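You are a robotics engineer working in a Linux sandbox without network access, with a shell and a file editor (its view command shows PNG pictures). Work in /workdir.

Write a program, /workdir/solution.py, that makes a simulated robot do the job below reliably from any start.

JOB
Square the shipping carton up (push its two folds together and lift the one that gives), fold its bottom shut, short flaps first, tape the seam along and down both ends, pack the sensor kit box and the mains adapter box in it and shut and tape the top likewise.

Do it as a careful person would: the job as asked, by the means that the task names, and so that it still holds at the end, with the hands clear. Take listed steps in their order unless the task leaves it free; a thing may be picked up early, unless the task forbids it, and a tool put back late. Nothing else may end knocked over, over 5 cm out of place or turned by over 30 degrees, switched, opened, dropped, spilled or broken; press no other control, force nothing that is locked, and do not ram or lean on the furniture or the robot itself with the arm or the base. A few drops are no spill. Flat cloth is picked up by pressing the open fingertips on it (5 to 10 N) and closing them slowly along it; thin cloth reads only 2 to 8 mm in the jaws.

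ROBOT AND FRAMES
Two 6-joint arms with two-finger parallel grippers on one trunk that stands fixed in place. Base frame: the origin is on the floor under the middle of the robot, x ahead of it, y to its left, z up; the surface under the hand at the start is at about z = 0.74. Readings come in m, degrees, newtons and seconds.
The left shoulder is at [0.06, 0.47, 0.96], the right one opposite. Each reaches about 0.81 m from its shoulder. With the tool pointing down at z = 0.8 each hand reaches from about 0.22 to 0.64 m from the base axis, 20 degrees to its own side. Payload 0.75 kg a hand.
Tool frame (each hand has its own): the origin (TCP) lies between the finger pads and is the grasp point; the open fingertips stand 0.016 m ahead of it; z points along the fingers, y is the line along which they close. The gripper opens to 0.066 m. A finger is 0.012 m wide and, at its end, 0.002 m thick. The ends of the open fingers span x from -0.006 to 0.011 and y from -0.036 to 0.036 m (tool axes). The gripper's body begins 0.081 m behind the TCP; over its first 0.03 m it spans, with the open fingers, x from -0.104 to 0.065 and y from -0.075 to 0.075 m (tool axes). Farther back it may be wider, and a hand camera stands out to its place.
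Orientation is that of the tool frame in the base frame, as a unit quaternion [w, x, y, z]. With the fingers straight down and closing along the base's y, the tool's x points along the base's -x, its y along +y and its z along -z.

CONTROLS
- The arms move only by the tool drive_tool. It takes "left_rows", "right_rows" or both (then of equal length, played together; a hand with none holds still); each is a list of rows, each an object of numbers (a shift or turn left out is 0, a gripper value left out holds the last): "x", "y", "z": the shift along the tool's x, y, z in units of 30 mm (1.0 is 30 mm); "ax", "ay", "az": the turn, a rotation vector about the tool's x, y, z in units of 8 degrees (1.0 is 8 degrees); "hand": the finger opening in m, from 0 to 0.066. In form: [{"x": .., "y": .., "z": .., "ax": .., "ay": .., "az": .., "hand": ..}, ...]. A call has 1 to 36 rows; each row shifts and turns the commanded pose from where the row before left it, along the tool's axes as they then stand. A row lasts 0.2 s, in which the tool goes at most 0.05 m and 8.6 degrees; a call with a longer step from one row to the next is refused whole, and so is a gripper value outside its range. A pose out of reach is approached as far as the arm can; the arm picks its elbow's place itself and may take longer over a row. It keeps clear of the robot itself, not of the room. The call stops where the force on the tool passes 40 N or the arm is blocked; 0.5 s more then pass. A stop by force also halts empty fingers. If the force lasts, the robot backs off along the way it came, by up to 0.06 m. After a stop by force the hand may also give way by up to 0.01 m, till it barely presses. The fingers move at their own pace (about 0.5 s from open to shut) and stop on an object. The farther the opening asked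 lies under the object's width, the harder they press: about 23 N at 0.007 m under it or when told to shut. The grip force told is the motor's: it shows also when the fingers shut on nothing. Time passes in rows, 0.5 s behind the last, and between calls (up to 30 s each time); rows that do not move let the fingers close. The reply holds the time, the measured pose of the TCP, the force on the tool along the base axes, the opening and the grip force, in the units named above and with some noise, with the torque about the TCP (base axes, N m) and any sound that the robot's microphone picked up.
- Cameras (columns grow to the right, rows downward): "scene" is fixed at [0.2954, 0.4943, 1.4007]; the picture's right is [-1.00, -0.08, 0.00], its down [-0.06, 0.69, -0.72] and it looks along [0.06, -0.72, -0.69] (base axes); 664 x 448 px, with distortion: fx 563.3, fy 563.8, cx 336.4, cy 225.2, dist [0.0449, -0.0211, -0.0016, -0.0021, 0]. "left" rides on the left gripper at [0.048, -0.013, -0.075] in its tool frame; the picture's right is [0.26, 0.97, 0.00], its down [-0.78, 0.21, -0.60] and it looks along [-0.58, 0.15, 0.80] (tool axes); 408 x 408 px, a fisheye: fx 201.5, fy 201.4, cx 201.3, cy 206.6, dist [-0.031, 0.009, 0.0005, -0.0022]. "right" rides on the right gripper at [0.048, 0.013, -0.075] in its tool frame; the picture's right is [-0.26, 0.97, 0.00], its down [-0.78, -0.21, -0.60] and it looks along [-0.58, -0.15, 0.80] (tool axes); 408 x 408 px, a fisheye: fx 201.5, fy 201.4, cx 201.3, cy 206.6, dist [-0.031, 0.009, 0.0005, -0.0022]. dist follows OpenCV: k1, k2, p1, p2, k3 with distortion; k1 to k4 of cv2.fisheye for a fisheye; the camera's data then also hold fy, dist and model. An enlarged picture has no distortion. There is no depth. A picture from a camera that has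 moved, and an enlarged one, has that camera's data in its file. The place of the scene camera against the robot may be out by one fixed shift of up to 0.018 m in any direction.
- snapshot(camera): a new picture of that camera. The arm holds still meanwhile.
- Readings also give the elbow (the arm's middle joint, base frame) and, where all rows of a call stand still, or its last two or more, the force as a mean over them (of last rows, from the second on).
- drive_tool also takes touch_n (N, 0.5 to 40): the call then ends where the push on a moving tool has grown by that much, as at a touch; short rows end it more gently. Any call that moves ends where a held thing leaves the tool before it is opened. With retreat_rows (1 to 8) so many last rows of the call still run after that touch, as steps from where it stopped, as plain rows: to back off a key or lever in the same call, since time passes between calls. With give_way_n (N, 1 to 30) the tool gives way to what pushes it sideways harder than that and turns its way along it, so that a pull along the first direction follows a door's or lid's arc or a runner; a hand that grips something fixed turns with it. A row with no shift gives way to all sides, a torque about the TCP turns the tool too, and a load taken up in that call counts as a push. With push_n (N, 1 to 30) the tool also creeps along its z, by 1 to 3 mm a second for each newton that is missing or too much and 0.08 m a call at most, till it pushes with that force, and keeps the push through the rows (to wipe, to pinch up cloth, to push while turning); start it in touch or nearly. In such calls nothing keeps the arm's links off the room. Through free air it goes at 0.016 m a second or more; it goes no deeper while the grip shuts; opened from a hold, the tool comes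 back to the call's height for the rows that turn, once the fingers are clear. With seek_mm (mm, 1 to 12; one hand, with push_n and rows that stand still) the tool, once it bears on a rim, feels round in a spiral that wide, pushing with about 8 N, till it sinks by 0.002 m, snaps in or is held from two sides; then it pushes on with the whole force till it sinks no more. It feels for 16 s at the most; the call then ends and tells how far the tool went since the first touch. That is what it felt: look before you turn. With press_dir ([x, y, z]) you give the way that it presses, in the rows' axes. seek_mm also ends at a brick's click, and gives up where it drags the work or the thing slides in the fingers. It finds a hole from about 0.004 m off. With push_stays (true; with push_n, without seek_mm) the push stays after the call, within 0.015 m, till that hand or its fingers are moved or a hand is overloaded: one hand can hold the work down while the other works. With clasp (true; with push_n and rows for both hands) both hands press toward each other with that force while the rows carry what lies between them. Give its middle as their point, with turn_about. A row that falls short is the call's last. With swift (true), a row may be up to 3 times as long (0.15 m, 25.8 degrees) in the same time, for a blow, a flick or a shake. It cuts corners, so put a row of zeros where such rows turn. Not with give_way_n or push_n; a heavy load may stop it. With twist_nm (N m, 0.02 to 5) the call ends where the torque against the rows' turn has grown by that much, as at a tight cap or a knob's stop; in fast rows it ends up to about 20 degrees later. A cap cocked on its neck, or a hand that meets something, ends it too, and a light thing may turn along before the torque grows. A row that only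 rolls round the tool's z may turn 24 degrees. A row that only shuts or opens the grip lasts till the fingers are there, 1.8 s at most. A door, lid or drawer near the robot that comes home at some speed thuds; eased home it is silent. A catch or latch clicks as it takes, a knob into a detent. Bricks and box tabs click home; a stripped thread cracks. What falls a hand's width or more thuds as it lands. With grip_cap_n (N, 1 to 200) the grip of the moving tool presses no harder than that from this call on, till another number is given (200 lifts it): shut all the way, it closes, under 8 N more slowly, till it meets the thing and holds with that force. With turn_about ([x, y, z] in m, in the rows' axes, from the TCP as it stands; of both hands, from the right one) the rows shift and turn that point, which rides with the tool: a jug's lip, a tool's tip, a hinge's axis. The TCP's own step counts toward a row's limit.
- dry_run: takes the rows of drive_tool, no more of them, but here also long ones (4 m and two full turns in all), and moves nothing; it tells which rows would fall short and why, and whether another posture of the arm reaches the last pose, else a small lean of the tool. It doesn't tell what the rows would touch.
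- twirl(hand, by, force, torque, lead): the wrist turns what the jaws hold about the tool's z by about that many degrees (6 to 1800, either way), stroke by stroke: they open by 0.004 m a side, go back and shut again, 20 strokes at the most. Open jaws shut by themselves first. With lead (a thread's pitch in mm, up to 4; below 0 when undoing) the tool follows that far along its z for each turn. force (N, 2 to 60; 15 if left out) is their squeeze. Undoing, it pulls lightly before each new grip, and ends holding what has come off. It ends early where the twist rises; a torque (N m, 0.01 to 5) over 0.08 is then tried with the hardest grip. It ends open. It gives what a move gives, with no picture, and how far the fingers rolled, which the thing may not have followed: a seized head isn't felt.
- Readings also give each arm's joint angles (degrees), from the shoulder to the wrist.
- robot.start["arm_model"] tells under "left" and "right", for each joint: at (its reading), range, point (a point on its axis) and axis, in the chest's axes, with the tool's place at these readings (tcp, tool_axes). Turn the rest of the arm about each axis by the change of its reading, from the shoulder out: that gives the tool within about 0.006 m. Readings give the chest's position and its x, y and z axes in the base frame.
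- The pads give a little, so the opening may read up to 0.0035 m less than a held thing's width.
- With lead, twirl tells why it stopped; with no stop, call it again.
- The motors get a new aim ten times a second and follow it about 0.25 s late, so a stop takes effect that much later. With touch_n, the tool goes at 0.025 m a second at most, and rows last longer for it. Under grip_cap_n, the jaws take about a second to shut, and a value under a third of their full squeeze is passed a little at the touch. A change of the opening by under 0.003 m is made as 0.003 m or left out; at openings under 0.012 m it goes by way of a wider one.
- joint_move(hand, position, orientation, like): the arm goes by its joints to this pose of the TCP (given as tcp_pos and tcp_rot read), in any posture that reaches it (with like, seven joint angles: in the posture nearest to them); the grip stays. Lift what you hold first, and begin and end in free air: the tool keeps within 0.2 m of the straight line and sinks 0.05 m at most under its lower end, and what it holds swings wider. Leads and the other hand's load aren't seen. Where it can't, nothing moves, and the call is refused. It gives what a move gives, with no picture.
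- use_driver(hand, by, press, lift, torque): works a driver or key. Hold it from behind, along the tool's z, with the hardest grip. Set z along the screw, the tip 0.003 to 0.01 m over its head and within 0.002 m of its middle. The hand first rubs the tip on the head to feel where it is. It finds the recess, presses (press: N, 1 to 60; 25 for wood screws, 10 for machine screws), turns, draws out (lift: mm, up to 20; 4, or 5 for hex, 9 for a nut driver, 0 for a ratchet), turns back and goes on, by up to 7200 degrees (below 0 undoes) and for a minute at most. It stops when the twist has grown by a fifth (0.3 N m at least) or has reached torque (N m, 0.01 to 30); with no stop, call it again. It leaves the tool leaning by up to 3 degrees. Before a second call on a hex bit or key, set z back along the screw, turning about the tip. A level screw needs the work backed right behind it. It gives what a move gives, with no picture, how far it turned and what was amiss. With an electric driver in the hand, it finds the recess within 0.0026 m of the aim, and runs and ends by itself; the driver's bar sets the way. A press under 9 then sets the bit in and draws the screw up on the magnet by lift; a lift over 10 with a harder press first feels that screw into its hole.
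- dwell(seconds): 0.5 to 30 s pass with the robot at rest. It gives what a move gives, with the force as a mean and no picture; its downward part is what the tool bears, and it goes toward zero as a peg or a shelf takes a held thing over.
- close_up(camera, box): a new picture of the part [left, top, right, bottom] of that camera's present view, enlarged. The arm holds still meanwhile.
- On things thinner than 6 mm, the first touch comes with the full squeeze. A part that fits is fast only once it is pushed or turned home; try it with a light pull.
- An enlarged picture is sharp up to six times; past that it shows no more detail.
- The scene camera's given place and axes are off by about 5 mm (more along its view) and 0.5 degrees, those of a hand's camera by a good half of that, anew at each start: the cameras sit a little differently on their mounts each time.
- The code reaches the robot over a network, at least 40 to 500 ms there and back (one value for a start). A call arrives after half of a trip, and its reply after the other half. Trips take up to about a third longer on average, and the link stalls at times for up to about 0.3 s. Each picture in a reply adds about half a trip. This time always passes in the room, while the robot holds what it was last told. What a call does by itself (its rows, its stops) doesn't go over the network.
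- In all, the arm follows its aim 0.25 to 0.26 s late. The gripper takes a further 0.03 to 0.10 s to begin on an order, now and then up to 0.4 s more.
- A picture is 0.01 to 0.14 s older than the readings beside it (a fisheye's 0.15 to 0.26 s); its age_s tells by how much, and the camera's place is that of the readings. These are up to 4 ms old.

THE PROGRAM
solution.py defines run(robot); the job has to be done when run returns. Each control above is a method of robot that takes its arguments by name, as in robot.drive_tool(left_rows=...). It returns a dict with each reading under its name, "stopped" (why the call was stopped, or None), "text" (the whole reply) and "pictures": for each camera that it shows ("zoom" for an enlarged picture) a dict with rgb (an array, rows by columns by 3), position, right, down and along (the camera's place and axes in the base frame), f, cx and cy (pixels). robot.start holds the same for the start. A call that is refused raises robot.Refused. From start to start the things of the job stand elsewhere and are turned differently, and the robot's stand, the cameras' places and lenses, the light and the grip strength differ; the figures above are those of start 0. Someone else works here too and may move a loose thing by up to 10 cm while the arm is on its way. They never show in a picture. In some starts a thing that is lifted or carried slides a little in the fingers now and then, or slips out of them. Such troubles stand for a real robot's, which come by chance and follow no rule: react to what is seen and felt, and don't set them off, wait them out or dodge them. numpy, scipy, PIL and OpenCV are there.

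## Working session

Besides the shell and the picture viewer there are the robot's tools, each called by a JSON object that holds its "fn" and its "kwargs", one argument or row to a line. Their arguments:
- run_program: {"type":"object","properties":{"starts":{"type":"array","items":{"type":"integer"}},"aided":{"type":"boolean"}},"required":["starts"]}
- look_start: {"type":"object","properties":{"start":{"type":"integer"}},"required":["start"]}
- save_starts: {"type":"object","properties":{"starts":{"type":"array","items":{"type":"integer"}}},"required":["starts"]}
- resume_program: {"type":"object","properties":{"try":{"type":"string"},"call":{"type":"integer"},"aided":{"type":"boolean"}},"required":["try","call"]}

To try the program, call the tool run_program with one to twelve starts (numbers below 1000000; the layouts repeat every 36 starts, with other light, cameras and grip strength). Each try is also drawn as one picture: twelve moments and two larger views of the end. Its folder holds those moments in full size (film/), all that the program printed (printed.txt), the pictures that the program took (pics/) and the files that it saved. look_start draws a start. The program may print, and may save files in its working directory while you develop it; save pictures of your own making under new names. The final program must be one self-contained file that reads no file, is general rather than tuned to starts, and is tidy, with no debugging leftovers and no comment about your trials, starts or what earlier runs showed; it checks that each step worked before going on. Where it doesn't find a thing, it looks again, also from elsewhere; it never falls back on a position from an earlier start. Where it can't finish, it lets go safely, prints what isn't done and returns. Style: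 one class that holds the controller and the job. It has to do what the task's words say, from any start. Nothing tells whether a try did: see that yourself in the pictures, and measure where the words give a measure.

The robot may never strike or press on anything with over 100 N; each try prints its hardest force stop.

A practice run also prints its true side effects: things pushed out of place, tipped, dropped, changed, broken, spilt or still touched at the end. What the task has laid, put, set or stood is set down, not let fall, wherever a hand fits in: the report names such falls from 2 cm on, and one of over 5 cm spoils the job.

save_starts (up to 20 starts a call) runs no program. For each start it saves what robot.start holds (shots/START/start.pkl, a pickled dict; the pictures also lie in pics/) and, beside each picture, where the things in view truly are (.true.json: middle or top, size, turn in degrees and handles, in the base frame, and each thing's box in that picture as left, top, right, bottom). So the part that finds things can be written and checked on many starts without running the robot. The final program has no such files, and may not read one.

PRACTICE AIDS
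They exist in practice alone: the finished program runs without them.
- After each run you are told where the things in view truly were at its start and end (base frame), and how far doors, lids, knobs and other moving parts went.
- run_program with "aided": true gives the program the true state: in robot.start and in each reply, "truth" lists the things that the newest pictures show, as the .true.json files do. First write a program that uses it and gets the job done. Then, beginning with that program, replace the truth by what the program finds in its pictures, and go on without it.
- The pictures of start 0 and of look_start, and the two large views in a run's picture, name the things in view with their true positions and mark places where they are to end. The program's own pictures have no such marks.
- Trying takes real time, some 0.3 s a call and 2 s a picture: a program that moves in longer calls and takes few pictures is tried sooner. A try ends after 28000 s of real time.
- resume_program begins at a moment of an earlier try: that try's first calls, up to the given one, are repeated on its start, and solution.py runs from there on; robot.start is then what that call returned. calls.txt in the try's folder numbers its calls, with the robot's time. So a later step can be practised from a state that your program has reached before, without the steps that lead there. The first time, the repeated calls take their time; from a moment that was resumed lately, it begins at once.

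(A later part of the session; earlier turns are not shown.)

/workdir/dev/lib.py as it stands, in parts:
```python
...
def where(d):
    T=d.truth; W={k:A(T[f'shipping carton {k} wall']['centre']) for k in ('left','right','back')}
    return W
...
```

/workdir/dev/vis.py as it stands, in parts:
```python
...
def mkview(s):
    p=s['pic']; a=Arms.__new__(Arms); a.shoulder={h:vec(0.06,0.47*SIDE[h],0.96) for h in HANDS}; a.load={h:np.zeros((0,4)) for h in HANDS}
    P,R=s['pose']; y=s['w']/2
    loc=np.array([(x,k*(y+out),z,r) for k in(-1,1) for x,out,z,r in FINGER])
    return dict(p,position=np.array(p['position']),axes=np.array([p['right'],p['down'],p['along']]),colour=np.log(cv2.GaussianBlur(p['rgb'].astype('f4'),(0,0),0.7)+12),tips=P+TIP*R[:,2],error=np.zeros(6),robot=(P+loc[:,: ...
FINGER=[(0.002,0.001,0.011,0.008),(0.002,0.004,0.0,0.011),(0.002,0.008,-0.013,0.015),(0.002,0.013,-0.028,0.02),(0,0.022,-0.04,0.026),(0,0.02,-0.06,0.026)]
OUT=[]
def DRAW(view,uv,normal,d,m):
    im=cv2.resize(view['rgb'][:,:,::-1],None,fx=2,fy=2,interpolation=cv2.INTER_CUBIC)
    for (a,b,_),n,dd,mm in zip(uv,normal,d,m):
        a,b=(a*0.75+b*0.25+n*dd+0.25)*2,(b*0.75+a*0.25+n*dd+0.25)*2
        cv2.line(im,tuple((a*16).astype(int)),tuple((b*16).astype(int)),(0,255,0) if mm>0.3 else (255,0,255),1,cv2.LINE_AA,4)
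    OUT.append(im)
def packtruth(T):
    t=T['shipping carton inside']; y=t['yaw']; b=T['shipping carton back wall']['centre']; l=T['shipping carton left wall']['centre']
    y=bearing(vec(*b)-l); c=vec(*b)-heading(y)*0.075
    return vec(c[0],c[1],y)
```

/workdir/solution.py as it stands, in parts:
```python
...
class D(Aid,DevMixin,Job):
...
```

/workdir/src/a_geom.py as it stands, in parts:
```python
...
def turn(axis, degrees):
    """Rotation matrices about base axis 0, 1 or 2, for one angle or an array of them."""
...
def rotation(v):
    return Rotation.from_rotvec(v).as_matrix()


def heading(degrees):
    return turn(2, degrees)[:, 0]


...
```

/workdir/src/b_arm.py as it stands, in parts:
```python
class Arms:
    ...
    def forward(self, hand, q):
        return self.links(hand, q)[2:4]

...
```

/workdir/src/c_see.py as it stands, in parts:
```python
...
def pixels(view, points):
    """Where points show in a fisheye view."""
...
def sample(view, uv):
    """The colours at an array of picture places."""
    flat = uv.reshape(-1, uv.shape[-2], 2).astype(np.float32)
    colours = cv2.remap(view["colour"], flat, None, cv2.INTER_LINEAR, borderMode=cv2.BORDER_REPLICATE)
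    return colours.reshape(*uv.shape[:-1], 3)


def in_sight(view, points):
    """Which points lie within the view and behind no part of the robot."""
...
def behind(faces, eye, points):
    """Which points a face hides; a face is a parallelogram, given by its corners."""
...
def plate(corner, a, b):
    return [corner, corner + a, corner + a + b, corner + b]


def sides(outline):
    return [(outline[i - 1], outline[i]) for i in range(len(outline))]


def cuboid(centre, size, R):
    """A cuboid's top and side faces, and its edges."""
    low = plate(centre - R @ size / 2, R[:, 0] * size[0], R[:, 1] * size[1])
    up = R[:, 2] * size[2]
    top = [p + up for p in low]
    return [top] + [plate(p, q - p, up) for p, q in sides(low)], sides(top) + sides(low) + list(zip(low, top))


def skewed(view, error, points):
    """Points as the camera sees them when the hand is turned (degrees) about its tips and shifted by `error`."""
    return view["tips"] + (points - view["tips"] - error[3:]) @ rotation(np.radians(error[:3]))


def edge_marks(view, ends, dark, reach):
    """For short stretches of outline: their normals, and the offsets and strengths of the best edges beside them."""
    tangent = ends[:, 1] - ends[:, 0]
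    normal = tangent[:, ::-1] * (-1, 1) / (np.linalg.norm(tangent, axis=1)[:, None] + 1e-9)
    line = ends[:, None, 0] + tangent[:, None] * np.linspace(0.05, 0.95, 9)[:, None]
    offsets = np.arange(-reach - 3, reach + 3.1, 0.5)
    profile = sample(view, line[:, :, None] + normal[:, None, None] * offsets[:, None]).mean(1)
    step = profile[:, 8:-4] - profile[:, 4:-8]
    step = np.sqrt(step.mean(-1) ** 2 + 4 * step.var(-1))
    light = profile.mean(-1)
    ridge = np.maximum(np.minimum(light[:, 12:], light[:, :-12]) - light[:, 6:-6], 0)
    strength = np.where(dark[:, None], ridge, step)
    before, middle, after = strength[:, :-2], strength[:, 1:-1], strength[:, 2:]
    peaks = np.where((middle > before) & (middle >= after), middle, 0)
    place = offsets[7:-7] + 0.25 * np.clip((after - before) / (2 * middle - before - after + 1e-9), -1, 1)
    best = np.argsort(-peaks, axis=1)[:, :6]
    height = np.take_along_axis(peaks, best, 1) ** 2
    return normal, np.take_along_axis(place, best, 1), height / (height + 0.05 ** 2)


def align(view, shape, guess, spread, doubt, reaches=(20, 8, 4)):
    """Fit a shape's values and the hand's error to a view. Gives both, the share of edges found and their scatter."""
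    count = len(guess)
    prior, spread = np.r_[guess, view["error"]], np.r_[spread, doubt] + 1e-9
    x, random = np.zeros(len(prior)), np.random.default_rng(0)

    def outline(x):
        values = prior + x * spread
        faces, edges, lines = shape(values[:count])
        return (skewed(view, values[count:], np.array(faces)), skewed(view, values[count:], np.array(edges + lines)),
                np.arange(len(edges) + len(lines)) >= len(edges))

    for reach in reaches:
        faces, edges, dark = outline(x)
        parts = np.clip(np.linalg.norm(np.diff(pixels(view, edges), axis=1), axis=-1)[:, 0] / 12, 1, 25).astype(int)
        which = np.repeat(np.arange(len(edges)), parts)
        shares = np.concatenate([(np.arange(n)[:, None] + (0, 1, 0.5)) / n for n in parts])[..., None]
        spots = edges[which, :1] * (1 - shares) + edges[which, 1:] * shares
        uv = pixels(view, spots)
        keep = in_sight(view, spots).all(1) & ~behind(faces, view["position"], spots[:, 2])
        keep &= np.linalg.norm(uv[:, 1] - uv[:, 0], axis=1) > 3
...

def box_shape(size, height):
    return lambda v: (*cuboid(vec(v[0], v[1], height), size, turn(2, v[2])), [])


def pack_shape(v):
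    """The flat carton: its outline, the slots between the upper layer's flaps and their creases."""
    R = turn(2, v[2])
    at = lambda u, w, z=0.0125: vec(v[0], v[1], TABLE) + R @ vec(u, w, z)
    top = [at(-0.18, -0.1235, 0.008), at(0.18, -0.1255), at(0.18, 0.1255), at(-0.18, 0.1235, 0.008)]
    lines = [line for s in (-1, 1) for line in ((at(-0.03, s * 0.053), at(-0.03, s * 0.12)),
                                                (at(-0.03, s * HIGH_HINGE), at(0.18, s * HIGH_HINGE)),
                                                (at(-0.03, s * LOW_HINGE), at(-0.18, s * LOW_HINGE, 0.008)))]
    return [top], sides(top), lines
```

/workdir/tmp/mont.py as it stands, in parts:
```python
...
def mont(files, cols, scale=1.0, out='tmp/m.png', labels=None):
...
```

View /workdir/tmp/m.png

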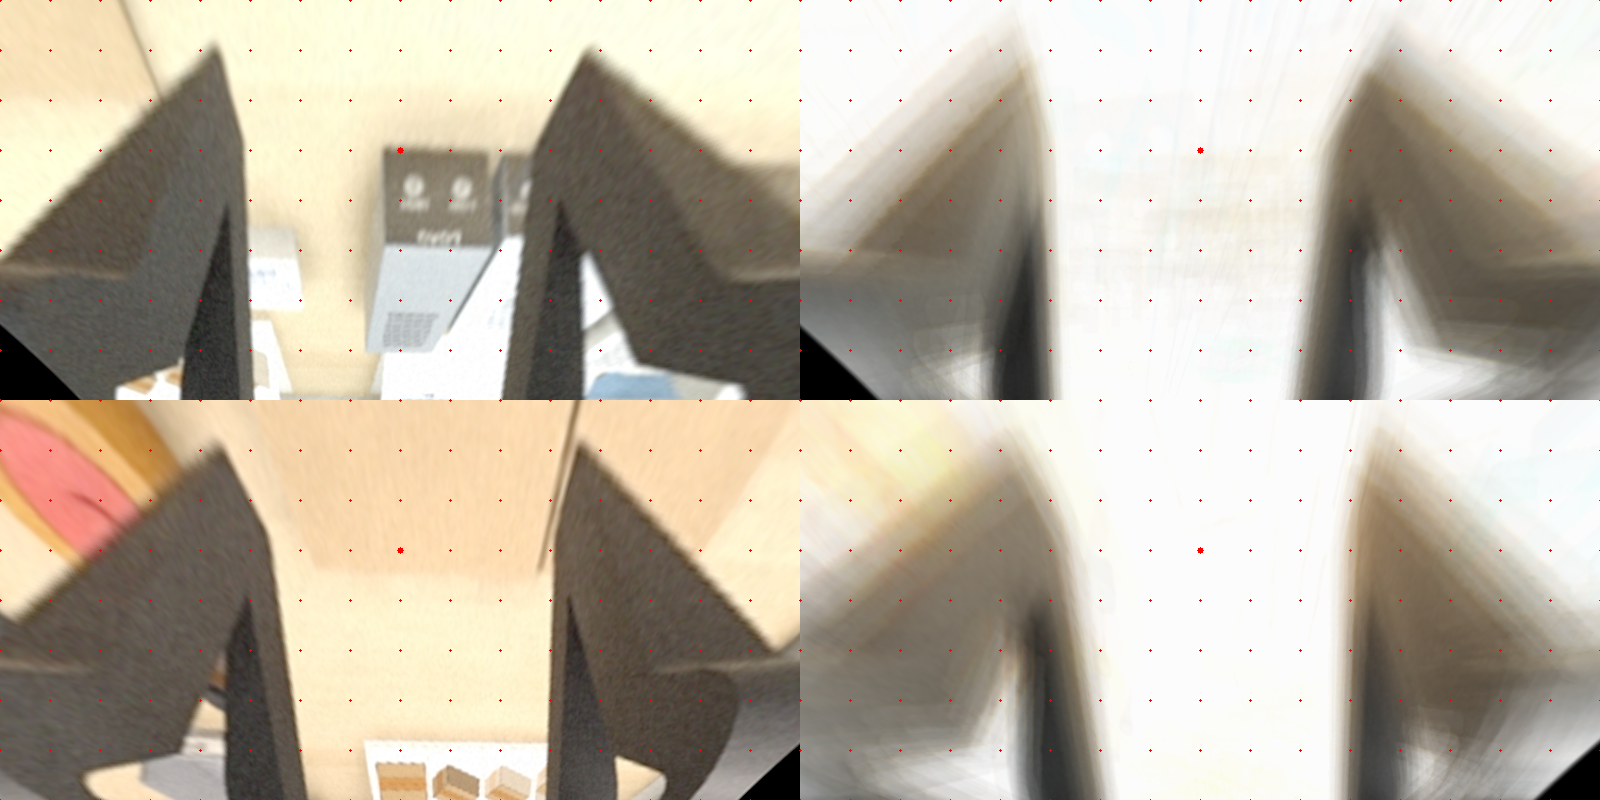

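```bash
cd /workdir && cat > tmp/t6.py <<'E'
exec(open('dev/vis.py').read())
np.set_printoptions(precision=2)
F0=np.array([[0.012,0.06,-0.008],[0.010,0.0355,0.016],[-0.006,0.033,0.016],[-0.022,0.033,-0.02]])
free=[(0,0),(0,1),(1,0),(1,1),(2,0),(2,1),(3,0),(3,1)]
def shp(P,R):
    def f(d):
        F=F0.copy()
        for (i,j),x in zip(free,d): F[i,j]+=x/1000
        E=[]
        for s in(-1,1):
            Q=P+(F*(1,s,1))@R.T; E+=[(Q[i],Q[i+1]) for i in range(3)]
        return [plate(P+R[:,2],X,Y)],E,[]
    return f
V=[]
for s in range(36):
    st=pickle.load(open(f'shots/{s}/start.pkl','rb'))
    for h in HANDS:
        p=st['pictures'][h]; w,x,y,z=st[h+'_tcp_rot']; R=Rotation.from_quat([x,y,z,w]).as_matrix(); P=vec(*st[h+'_tcp_pos'])
        v=mkview(dict(pic=p,pose=(P,R),w=0.066)); v['robot']=(np.zeros((0,3)),np.zeros(0)); V.append((v,P,R,h))
dd=vec(0.25,0.25,0.25,0.003,0.003,0.003)
for it in range(4):
    H=np.eye(8)/9; g=np.zeros(8); E=[];Q=[]; OUT.clear()
    for v,P,R,h in V:
        sp=[4,2,1,0.3][it]
        x,e,q,C=align(v,shp(P,R),np.zeros(8),[sp]*8,dd); I=np.linalg.inv(C[:8,:8]); g+=I@x; H+=I-np.eye(8)/sp**2; E.append(e[3:]@R*1000); Q.append(q)
    d=np.linalg.solve(H,g)
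    for (i,j),x in zip(free,d): F0[i,j]+=x/1000
    E=np.array(E); print(F0.ravel()*1000,E.mean(0),E.std(0),np.min(Q),np.mean(Q))
print(np.sqrt(np.diag(C))[-3:]*1000)
for f in ('42','48','50','52'):
    S=pickle.load(open(f'data/a_{f}.pkl','rb'))
    for h in HANDS[::-1]:
        o=[]
        for s in S:
            if s['hand']==h:
                v=mkview(s); v['robot']=(np.zeros((0,3)),np.zeros(0)); P,R=s['pose']; x,e,q,C=align(v,shp(P,R),np.zeros(8),[0]*8,dd); o.append(e[3:]@R*1000)
        print(f,h,np.median(o,0),np.std(o,0))
mont([o[220:600,60:760] for o in OUT[:4]],2,1,'tmp/m.png')
E
python3 tmp/t6.py
```

```text
[ 13.33  44.39  -8.     8.45  34.01  16.    -3.37  33.33  16.    -9.76  33.49 -20.  ] [0.03 0.44 0.36] [1.26 1.69 0.64] 0.4912760286457364 0.8192515089922374
[ 13.37  44.69  -8.     8.78  33.19  16.    -0.81  32.78  16.   -12.41  35.69 -20.  ] [-0.34  0.48 -0.11] [1.62 1.81 1.05] 0.6578738190446984 0.9036282193655611
[ 13.42  44.46  -8.     8.74  33.3   16.    -0.26  32.54  16.   -12.78  35.88 -20.  ] [-0.    0.51  0.12] [1.93 1.89 1.98] 0.8927531030124791 0.963291597281184
[ 13.48  44.24  -8.     8.72  33.31  16.    -0.24  32.55  16.   -12.82  35.91 -20.  ] [-0.01  0.46  0.19] [2.09 1.93 2.52] 0.6276092166949966 0.9533246028320961
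[0.46 0.31 1.23]
42 right [0.42 1.96 0.18] [0.52 0.37 0.39]
42 left [ 2.62 -0.07 -1.3 ] [0.9  0.31 0.2 ]
48 right [-1.35  0.78  4.61] [0.29 0.49 0.17]
48 left [-5.95  0.55  4.02] [0.41 0.71 0.16]
50 right [-1.93 -0.97  2.54] [0.23 0.55 0.15]
50 left [-0.2   0.95  0.79] [0.51 0.4  0.29]
52 right [-4.72 -1.72  3.51] [0.41 0.63 0.24]
52 left [-0.43  0.97  0.77] [0.5  0.54 0.23]
```

View /workdir/tmp/m.png

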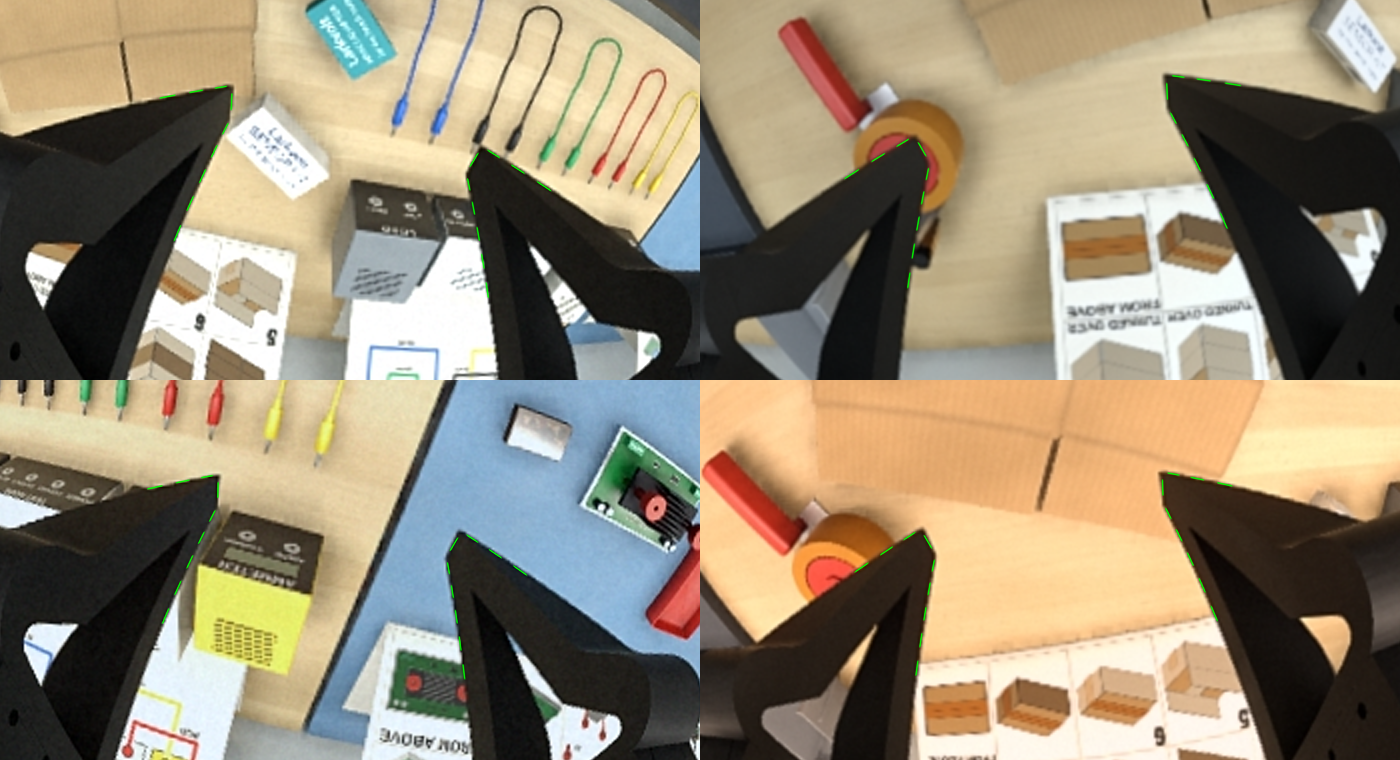

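```bash
cd /workdir && python3 - <<'E'
s=open('src/c_see.py').read()
a=s.index('def skewed('); b=s.index('def box_shape(')
new='''def edge_marks(view, ends, dark, reach):
    """For short stretches of outline: their normals, and the offsets and strengths of the best edges beside them."""
    tangent = ends[:, 1] - ends[:, 0]
    normal = tangent[:, ::-1] * (-1, 1) / np.linalg.norm(tangent, axis=1)[:, None]
    line = ends[:, None, 0] + tangent[:, None] * np.linspace(0.05, 0.95, 9)[:, None]
    offsets = np.arange(-reach - 3, reach + 3.1, 0.5)
    profile = sample(view, line[:, :, None] + normal[:, None, None] * offsets[:, None]).mean(1)
    profile /= profile.mean(1, keepdims=True)
    step = profile[:, 8:-4] - profile[:, 4:-8]
    light = profile.mean(-1)
    ridge = np.maximum(np.minimum(light[:, 12:], light[:, :-12]) - light[:, 6:-6], 0)
    strength = np.where(dark[:, None], ridge, np.sqrt(step.mean(-1) ** 2 + 4 * step.var(-1)))
    before, middle, after = strength[:, :-2], strength[:, 1:-1], strength[:, 2:]
    peaks = np.where((middle > before) & (middle >= after), middle, 0)
    place = offsets[7:-7] + 0.25 * np.clip((after - before) / (2 * middle - before - after + 1e-9), -1, 1)
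    best = np.argsort(-peaks, axis=1)[:, :6]
    height = np.take_along_axis(peaks, best, 1) ** 2
    return normal, np.take_along_axis(place, best, 1), height / (height + 0.04 ** 2)


def outline(views, shape, values):
    """A shape's faces, edges and which of those are dark lines, for each view.

    The last values are six for each view: by how much its hand is turned about the tips (degrees) and shifted."""
    faces, edges, lines = shape(values[:-6 * len(views)])
    dark = np.arange(len(edges) + len(lines)) >= len(edges)
    return [[view["tips"] + (np.array(part) - view["tips"] - error[3:]) @ rotation(np.radians(error[:3]))
             for part in (faces, edges + lines)] + [dark]
            for view, error in zip(views, values[-6 * len(views):].reshape(-1, 6))]


def edge_terms(view, faces, edges, dark, nudged, reach):
    """The edges found beside the visible outline, and how far each of the nudged outlines moves towards them."""
    parts = np.clip(np.linalg.norm(np.diff(pixels(view, edges), axis=1), axis=-1)[:, 0] / 12, 1, 25).astype(int)
    which = np.repeat(np.arange(len(edges)), parts)
    shares = np.concatenate([(np.arange(n)[:, None] + (0, 1, 0.5)) / n for n in parts])[..., None]
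    spots = edges[which, :1] * (1 - shares) + edges[which, 1:] * shares
    uv = pixels(view, spots)
    keep = in_sight(view, spots).all(1) & ~behind(faces, view["position"], spots[:, 2])
    keep &= np.linalg.norm(uv[:, 1] - uv[:, 0], axis=1) > 3
    if not keep.any():
        return np.zeros((0, len(nudged))), np.zeros((0, 6)), np.zeros((0, 6))
    which, shares, uv = which[keep], shares[keep, 2], uv[keep]
    normal, place, weight = edge_marks(view, uv, dark[which], reach)
    moved = pixels(view, nudged[:, which, 0] * (1 - shares) + nudged[:, which, 1] * shares) - uv[:, 2]
    if 'DRAW' in globals(): view['drawn'] = uv, normal
    return np.sum(moved * normal, -1).T, place, weight


def align(views, shape, prior, scatter, reaches=(20, 8, 4)):
    """Fit a shape to the edges in some views, from prior values and their covariance.

    Gives the fitted values, their covariance and the share of the outline that was found."""
    count = len(prior)
    root = np.linalg.cholesky(scatter + 1e-14 * np.eye(count))
    x, random = np.zeros(count), np.random.default_rng(0)
    for reach in reaches:
        nudged = [outline(views, shape, prior + root @ (x + nudge)) for nudge in 0.01 * np.eye(count)]
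        terms = [edge_terms(view, *lines, np.array([other[i][1] for other in nudged]), reach)
                 for i, (view, lines) in enumerate(zip(views, outline(views, shape, prior + root @ x)))]
        J, place, weight = map(np.concatenate, zip(*terms))
        if len(J) < 8:
            return prior, scatter, 0.0
        J = J / 0.01
        tries = random.normal(size=(60, count))
        tries *= (np.linspace(0, 1, 60) * np.minimum(1.5, reach / np.abs(tries @ J.T).max(1)))[:, None]
        for blur in np.geomspace(reach / 5, 0.9, 10):
            match = weight * np.exp(-0.5 * ((place - (tries @ J.T)[..., None]) / blur) ** 2)
            trust = match / (match.sum(-1, keepdims=True) + 0.15) / (3 * blur ** 2)
            firmness = (J.T * trust.sum(-1)[:, None]) @ J + np.eye(count)
            tries = np.linalg.solve(firmness, ((trust * place).sum(-1) @ J - x)[..., None])[..., 0]
        found = match.max(-1)
        best = np.argmax(np.log(found + 0.15).sum(1) / 3 - 0.5 * np.sum((x + tries) ** 2, 1))
        x = x + tries[best]
    if 'DRAW' in globals(): DRAW(views, [len(t[0]) for t in terms], J @ tries[best], found[best])
    return prior + root @ x, root @ np.linalg.inv(firmness[best]) @ root.T, found[best].mean()


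def finger_shape(p, R):
    corners = np.array([(0.0135, 0.0443, -0.008), (0.0087, 0.0333, 0.016), (-0.0002, 0.0326, 0.016), (-0.0128, 0.0359, -0.02)])
    edges = [edge for s in (-1, 1) for edge in sides(p + (corners * (1, s, 1)) @ R.T)[1:]]
    return lambda v: ([plate(p + R[:, 2], X, Y)], edges, [])


'''
s=s[:a]+new+s[b:]
a=s.index('def pack_shape(')
s=s[:a]+'''def pack_shape(v):
    """The flat carton: its outline, the slots between the upper layer's flaps, and their creases."""
    def at(along, across):
        return vec(v[0], v[1], TABLE + np.interp(along, (-0.18, -0.03), (0.007, 0.0135))) + turn(2, v[2]) @ vec(along, across, 0)
    edges = [(at(-0.1808, -0.1237), at(-0.1808, 0.1237)), (at(0.1804, -0.127), at(0.1804, 0.127))]
    lines = []
    for s in (-1, 1):
        edges += [(at(-0.1808, s * 0.1237), at(-0.0295, s * 0.1237)), (at(-0.0295, s * 0.127), at(0.1804, s * 0.127))]
        lines += [(at(-0.0295, s * 0.053), at(-0.0295, s * 0.12)), (at(-0.0295, s * 0.0513), at(0.1804, s * 0.0513)),
                  (at(-0.0295, s * 0.047), at(-0.1808, s * 0.047))]
    return [plate(vec(0, 0, TABLE), X, Y)], edges, lines
'''
open('src/c_see.py','w').write(s)
s=open('dev/vis.py').read()
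s=s.replace("colour=np.log(cv2.GaussianBlur(p['rgb'].astype('f4'),(0,0),0.7)+12)","colour=cv2.GaussianBlur(p['rgb'].astype('f4'),(0,0),0.7)+12")
a=s.index('def DRAW'); b=s.index('def packtruth')
s=s[:a]+'''def DRAW(views,counts,D,M):
  k=0
  for view,n in zip(views,counts):
    im=cv2.resize(view['rgb'][:,:,::-1],None,fx=2,fy=2,interpolation=cv2.INTER_CUBIC)
    if n:
      for (a,b,_),nn,dd,mm in zip(*view['drawn'],D[k:k+n],M[k:k+n]):
        a,b=(a*0.75+b*0.25+nn*dd+0.25)*2,(b*0.75+a*0.25+nn*dd+0.25)*2
        cv2.line(im,tuple((a*16).astype(int)),tuple((b*16).astype(int)),(0,255,0) if mm>0.3 else (255,0,255),1,cv2.LINE_AA,4)
    OUT.append(im); k+=n
def al1(v,shape,guess,spread,doubt,reaches=(20,8,4)):
    n=len(guess); x,C,q=align([v],shape,np.r_[guess,np.zeros(6)],np.diag(np.r_[spread,doubt])**2,reaches); return x[:n],x[n:],q,C
'''+s[b:]
open('dev/vis.py','w').write(s)
for t in ('t4','t6'):
    s=open(f'tmp/{t}.py').read().replace('align(v,','al1(v,'); open(f'tmp/{t}.py','w').write(s)
E
python3 tmp/t6.py | tail -10; python3 tmp/t4.py
python3 - <<'E'
exec(open('dev/vis.py').read())
ims=[]
for f in ('42','50'):
    S=pickle.load(open(f'data/a_{f}.pkl','rb'))
    for s in S:
        if s['tag'].startswith('gun'):
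            v=mkview(s); g=s['truth']['red tape gun']; H=vec(*g['handles'][0]); G=turn(2,g['yaw'])
            U,W=np.meshgrid(np.arange(-0.08,0.28,0.0005),np.arange(0.1,-0.08,-0.0005))
            im=cv2.remap(v['rgb'][:,:,::-1].copy(),pixels(v,H+np.stack([U,W,0*U+0.02],-1)@G.T).astype('f4'),None,cv2.INTER_CUBIC)
            for a in np.arange(-0.08,0.28,0.02):
                for b in np.arange(-0.08,0.1,0.02): cv2.circle(im,(int(round((a+0.08)/0.0005)),int(round((0.1-b)/0.0005))),3 if abs(a)+abs(b)<1e-6 else 1,(255,255,0),-1)
            ims.append(im)
print(g)
mont(ims,2,1,'tmp/m.png')
E
```

```text
[ 13.66  44.29  -8.     9.08  33.06  16.    -0.21  32.26  16.   -12.9   35.66 -20.  ] [-0.    0.49  0.19] [2.1  1.83 2.65] 0.6680865094039319 0.962311248686675
[0.46 0.3  1.24]
42 right [0.37 1.91 0.39] [0.53 0.39 0.39]
42 left [ 2.6  -0.03 -1.18] [0.87 0.31 0.17]
48 right [-1.37  0.78  4.68] [0.29 0.46 0.18]
48 left [-5.96  0.57  4.11] [0.4  0.7  0.12]
50 right [-1.94 -0.99  2.68] [0.22 0.53 0.14]
50 left [-0.18  1.    0.89] [0.53 0.39 0.23]
52 right [-4.74 -1.74  3.82] [0.41 0.62 0.24]
52 left [-0.47  1.11  1.04] [0.5  0.53 0.14]
dims [-180.99  180.27  -29.46  123.6   127.01   47.06   51.27    6.68   13.44] [0.92 1.07 0.8  0.48 0.45 0.26 0.25 1.05 0.89] flex [ 0.03 -0.44 -1.44 -2.64] [0.46 1.3  3.88 5.62]
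('data/a_42.pkl', 'right') [-1.8  -0.23  0.29  3.7   1.17 -4.38  0.28  2.55 -2.83]
('data/a_42.pkl', 'left') [-0.12 -0.13 -0.01  0.19 -0.32  1.47  2.97 -0.91 -0.9 ]
('data/a_48.pkl', 'right') [ 0.11  0.36 -0.58 -0.53  1.05  0.01 -0.92  1.81  2.02]
('data/a_48.pkl', 'left') [-1.12  0.02 -0.26  3.08  1.31  1.43 -4.25  0.59  1.83]
('data/a_50.pkl', 'right') [ 0.18 -0.28  0.09 -0.26 -0.27  1.68 -2.03  0.84 -0.99]
('data/a_50.pkl', 'left') [-0.1  -0.58  1.25  1.2  -1.41 -4.17 -0.16  1.69 -1.05]
('data/a_52.pkl', 'right') [ 0.95  0.54 -0.04 -4.12  0.8   2.52 -5.77 -0.73  0.61]
('data/a_52.pkl', 'left') [ 0.45  0.02  0.27 -1.58 -0.3  -0.01 -0.38  1.33  0.08]
[2.7, 1.6, 4.5, 4.5, 5.5, 1.6, 1.5, 4.0, 0.9, 1.0, 0.8, 1.6, 2.7, 2.1, 2.5, 1.6, 1.9, 2.9, 1.3, 3.2, 2.8, 12.6, 1.2, 6.5, 2.2, 2.2, 0.9, 2.2]
{'name': 'red tape gun', 'centre': [0.434, -0.455, 0.769], 'size': [0.307, 0.125, 0.058], 'yaw': 8.0, 'tilt': 0, 'foot_top_z': [0.74, 0.798], 'handles': [[0.344, -0.485, 0.769]]}
```

View /workdir/tmp/m.png

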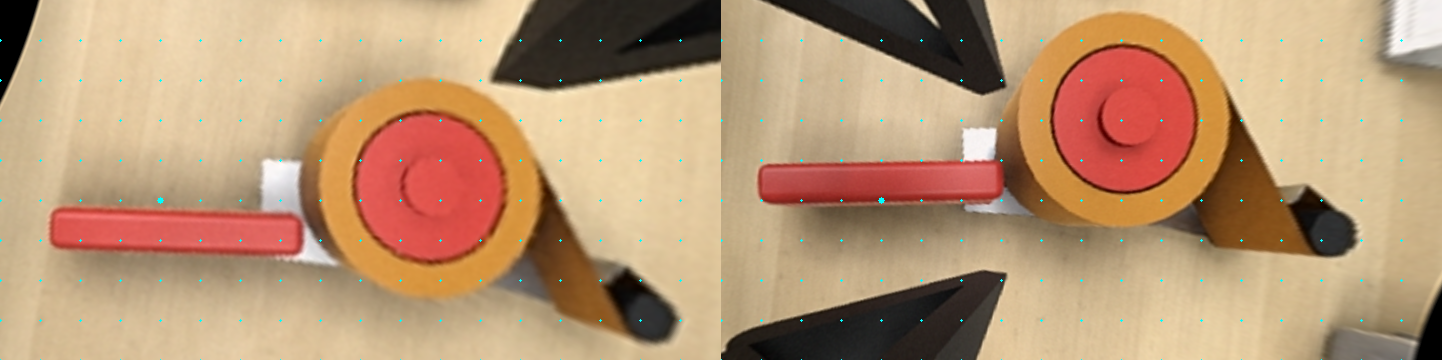

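```bash
cd /workdir && cat > tmp/t7.py <<'E'
exec(open('dev/vis.py').read())
np.set_printoptions(precision=1)
a=Arms.__new__(Arms); a.shoulder={h:vec(0.06,0.47*SIDE[h],0.96) for h in HANDS}
CAL={'42':[-1.8,-0.23,0.29,3.7,1.17,-4.38,0.28,2.55,-2.83],'48':[0.11,0.36,-0.58,-0.53,1.05,0.01,-0.92,1.81,2.02],'50':[0.18,-0.28,0.09,-0.26,-0.27,1.68,-2.03,0.84,-0.99],'52':[0.95,0.54,-0.04,-4.12,0.8,2.52,-5.77,-0.73,0.61]}
def cal(s,c):
    v=mkview(s); p0,R0=a.forward('right',s['q']); p1,R1=a.forward('right',s['q']+c[:6]); D=R1@R0.T
    v['position']=p1+D@(v['position']-p0)+R1@np.array(c[6:])/1000; v['axes']=v['axes']@D.T; v['tips']=p1+D@(v['tips']-p0); v['robot']=(p1+(v['robot'][0]-p0)@D.T,v['robot'][1]); return v
D0=vec(-0.06,0.06,0.0105,0.016,0.123,0.025,0.053,0.024,0.036,0.234,-0.033,0.025)
def shp(H,G):
    def f(d):
        x0,x1,hw,hz,cx,cy,r,z,rc,rx,ry,rz=D0+d/1000
        ring=lambda c,r,n:sides([H+G@(vec(*c)+r*heading(a)) for a in np.linspace(0,360,n,endpoint=False)])
        faces,edges=cuboid(H+G@vec((x0+x1)/2,0,0),vec(x1-x0,2*hw,2*hz),G)
        return faces,edges+ring((cx,cy,z),r,30)+ring((rx,ry,rz),0.0125,8),ring((cx,cy,z),rc,24)
    return f
for it in range(3):
    Hh=np.eye(12)/25; g=np.zeros(12); OUT.clear()
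    for f,c in CAL.items():
        S=[s for s in pickle.load(open(f'data/a_{f}.pkl','rb')) if s['tag'].startswith('gun')]
        t=S[0]['truth']['red tape gun']; H=vec(*t['handles'][0]); G=turn(2,t['yaw']); sp=[4,2,1][it]
        x,C,q=align([cal(s,c) for s in S],shp(H,G),np.zeros(24),np.diag(np.r_[[sp]*12,[0.4]*3,[0.0015]*3,[0.4]*3,[0.0015]*3])**2)
        I=np.linalg.inv(C[:12,:12]); g+=I@x[:12]; Hh+=I-np.eye(12)/sp**2
        if it==2: print(f,round(q,2),x[:12],x[12:]*np.tile([1]*3+[1000]*3,2))
    D0+=np.linalg.solve(Hh,g)/1000; print(D0*1000)
mont([o[:760,150:650] for o in OUT[:3]],3,1,'tmp/m.png')
E
python3 tmp/t7.py
```

```text
Traceback (most recent call last):
  File "/workdir/tmp/t7.py", line 20, in <module>
    t=S[0]['truth']['red tape gun']; H=vec(*t['handles'][0]); G=turn(2,t['yaw']); sp=[4,2,1][it]
      ~^^^
IndexError: list index out of range
```

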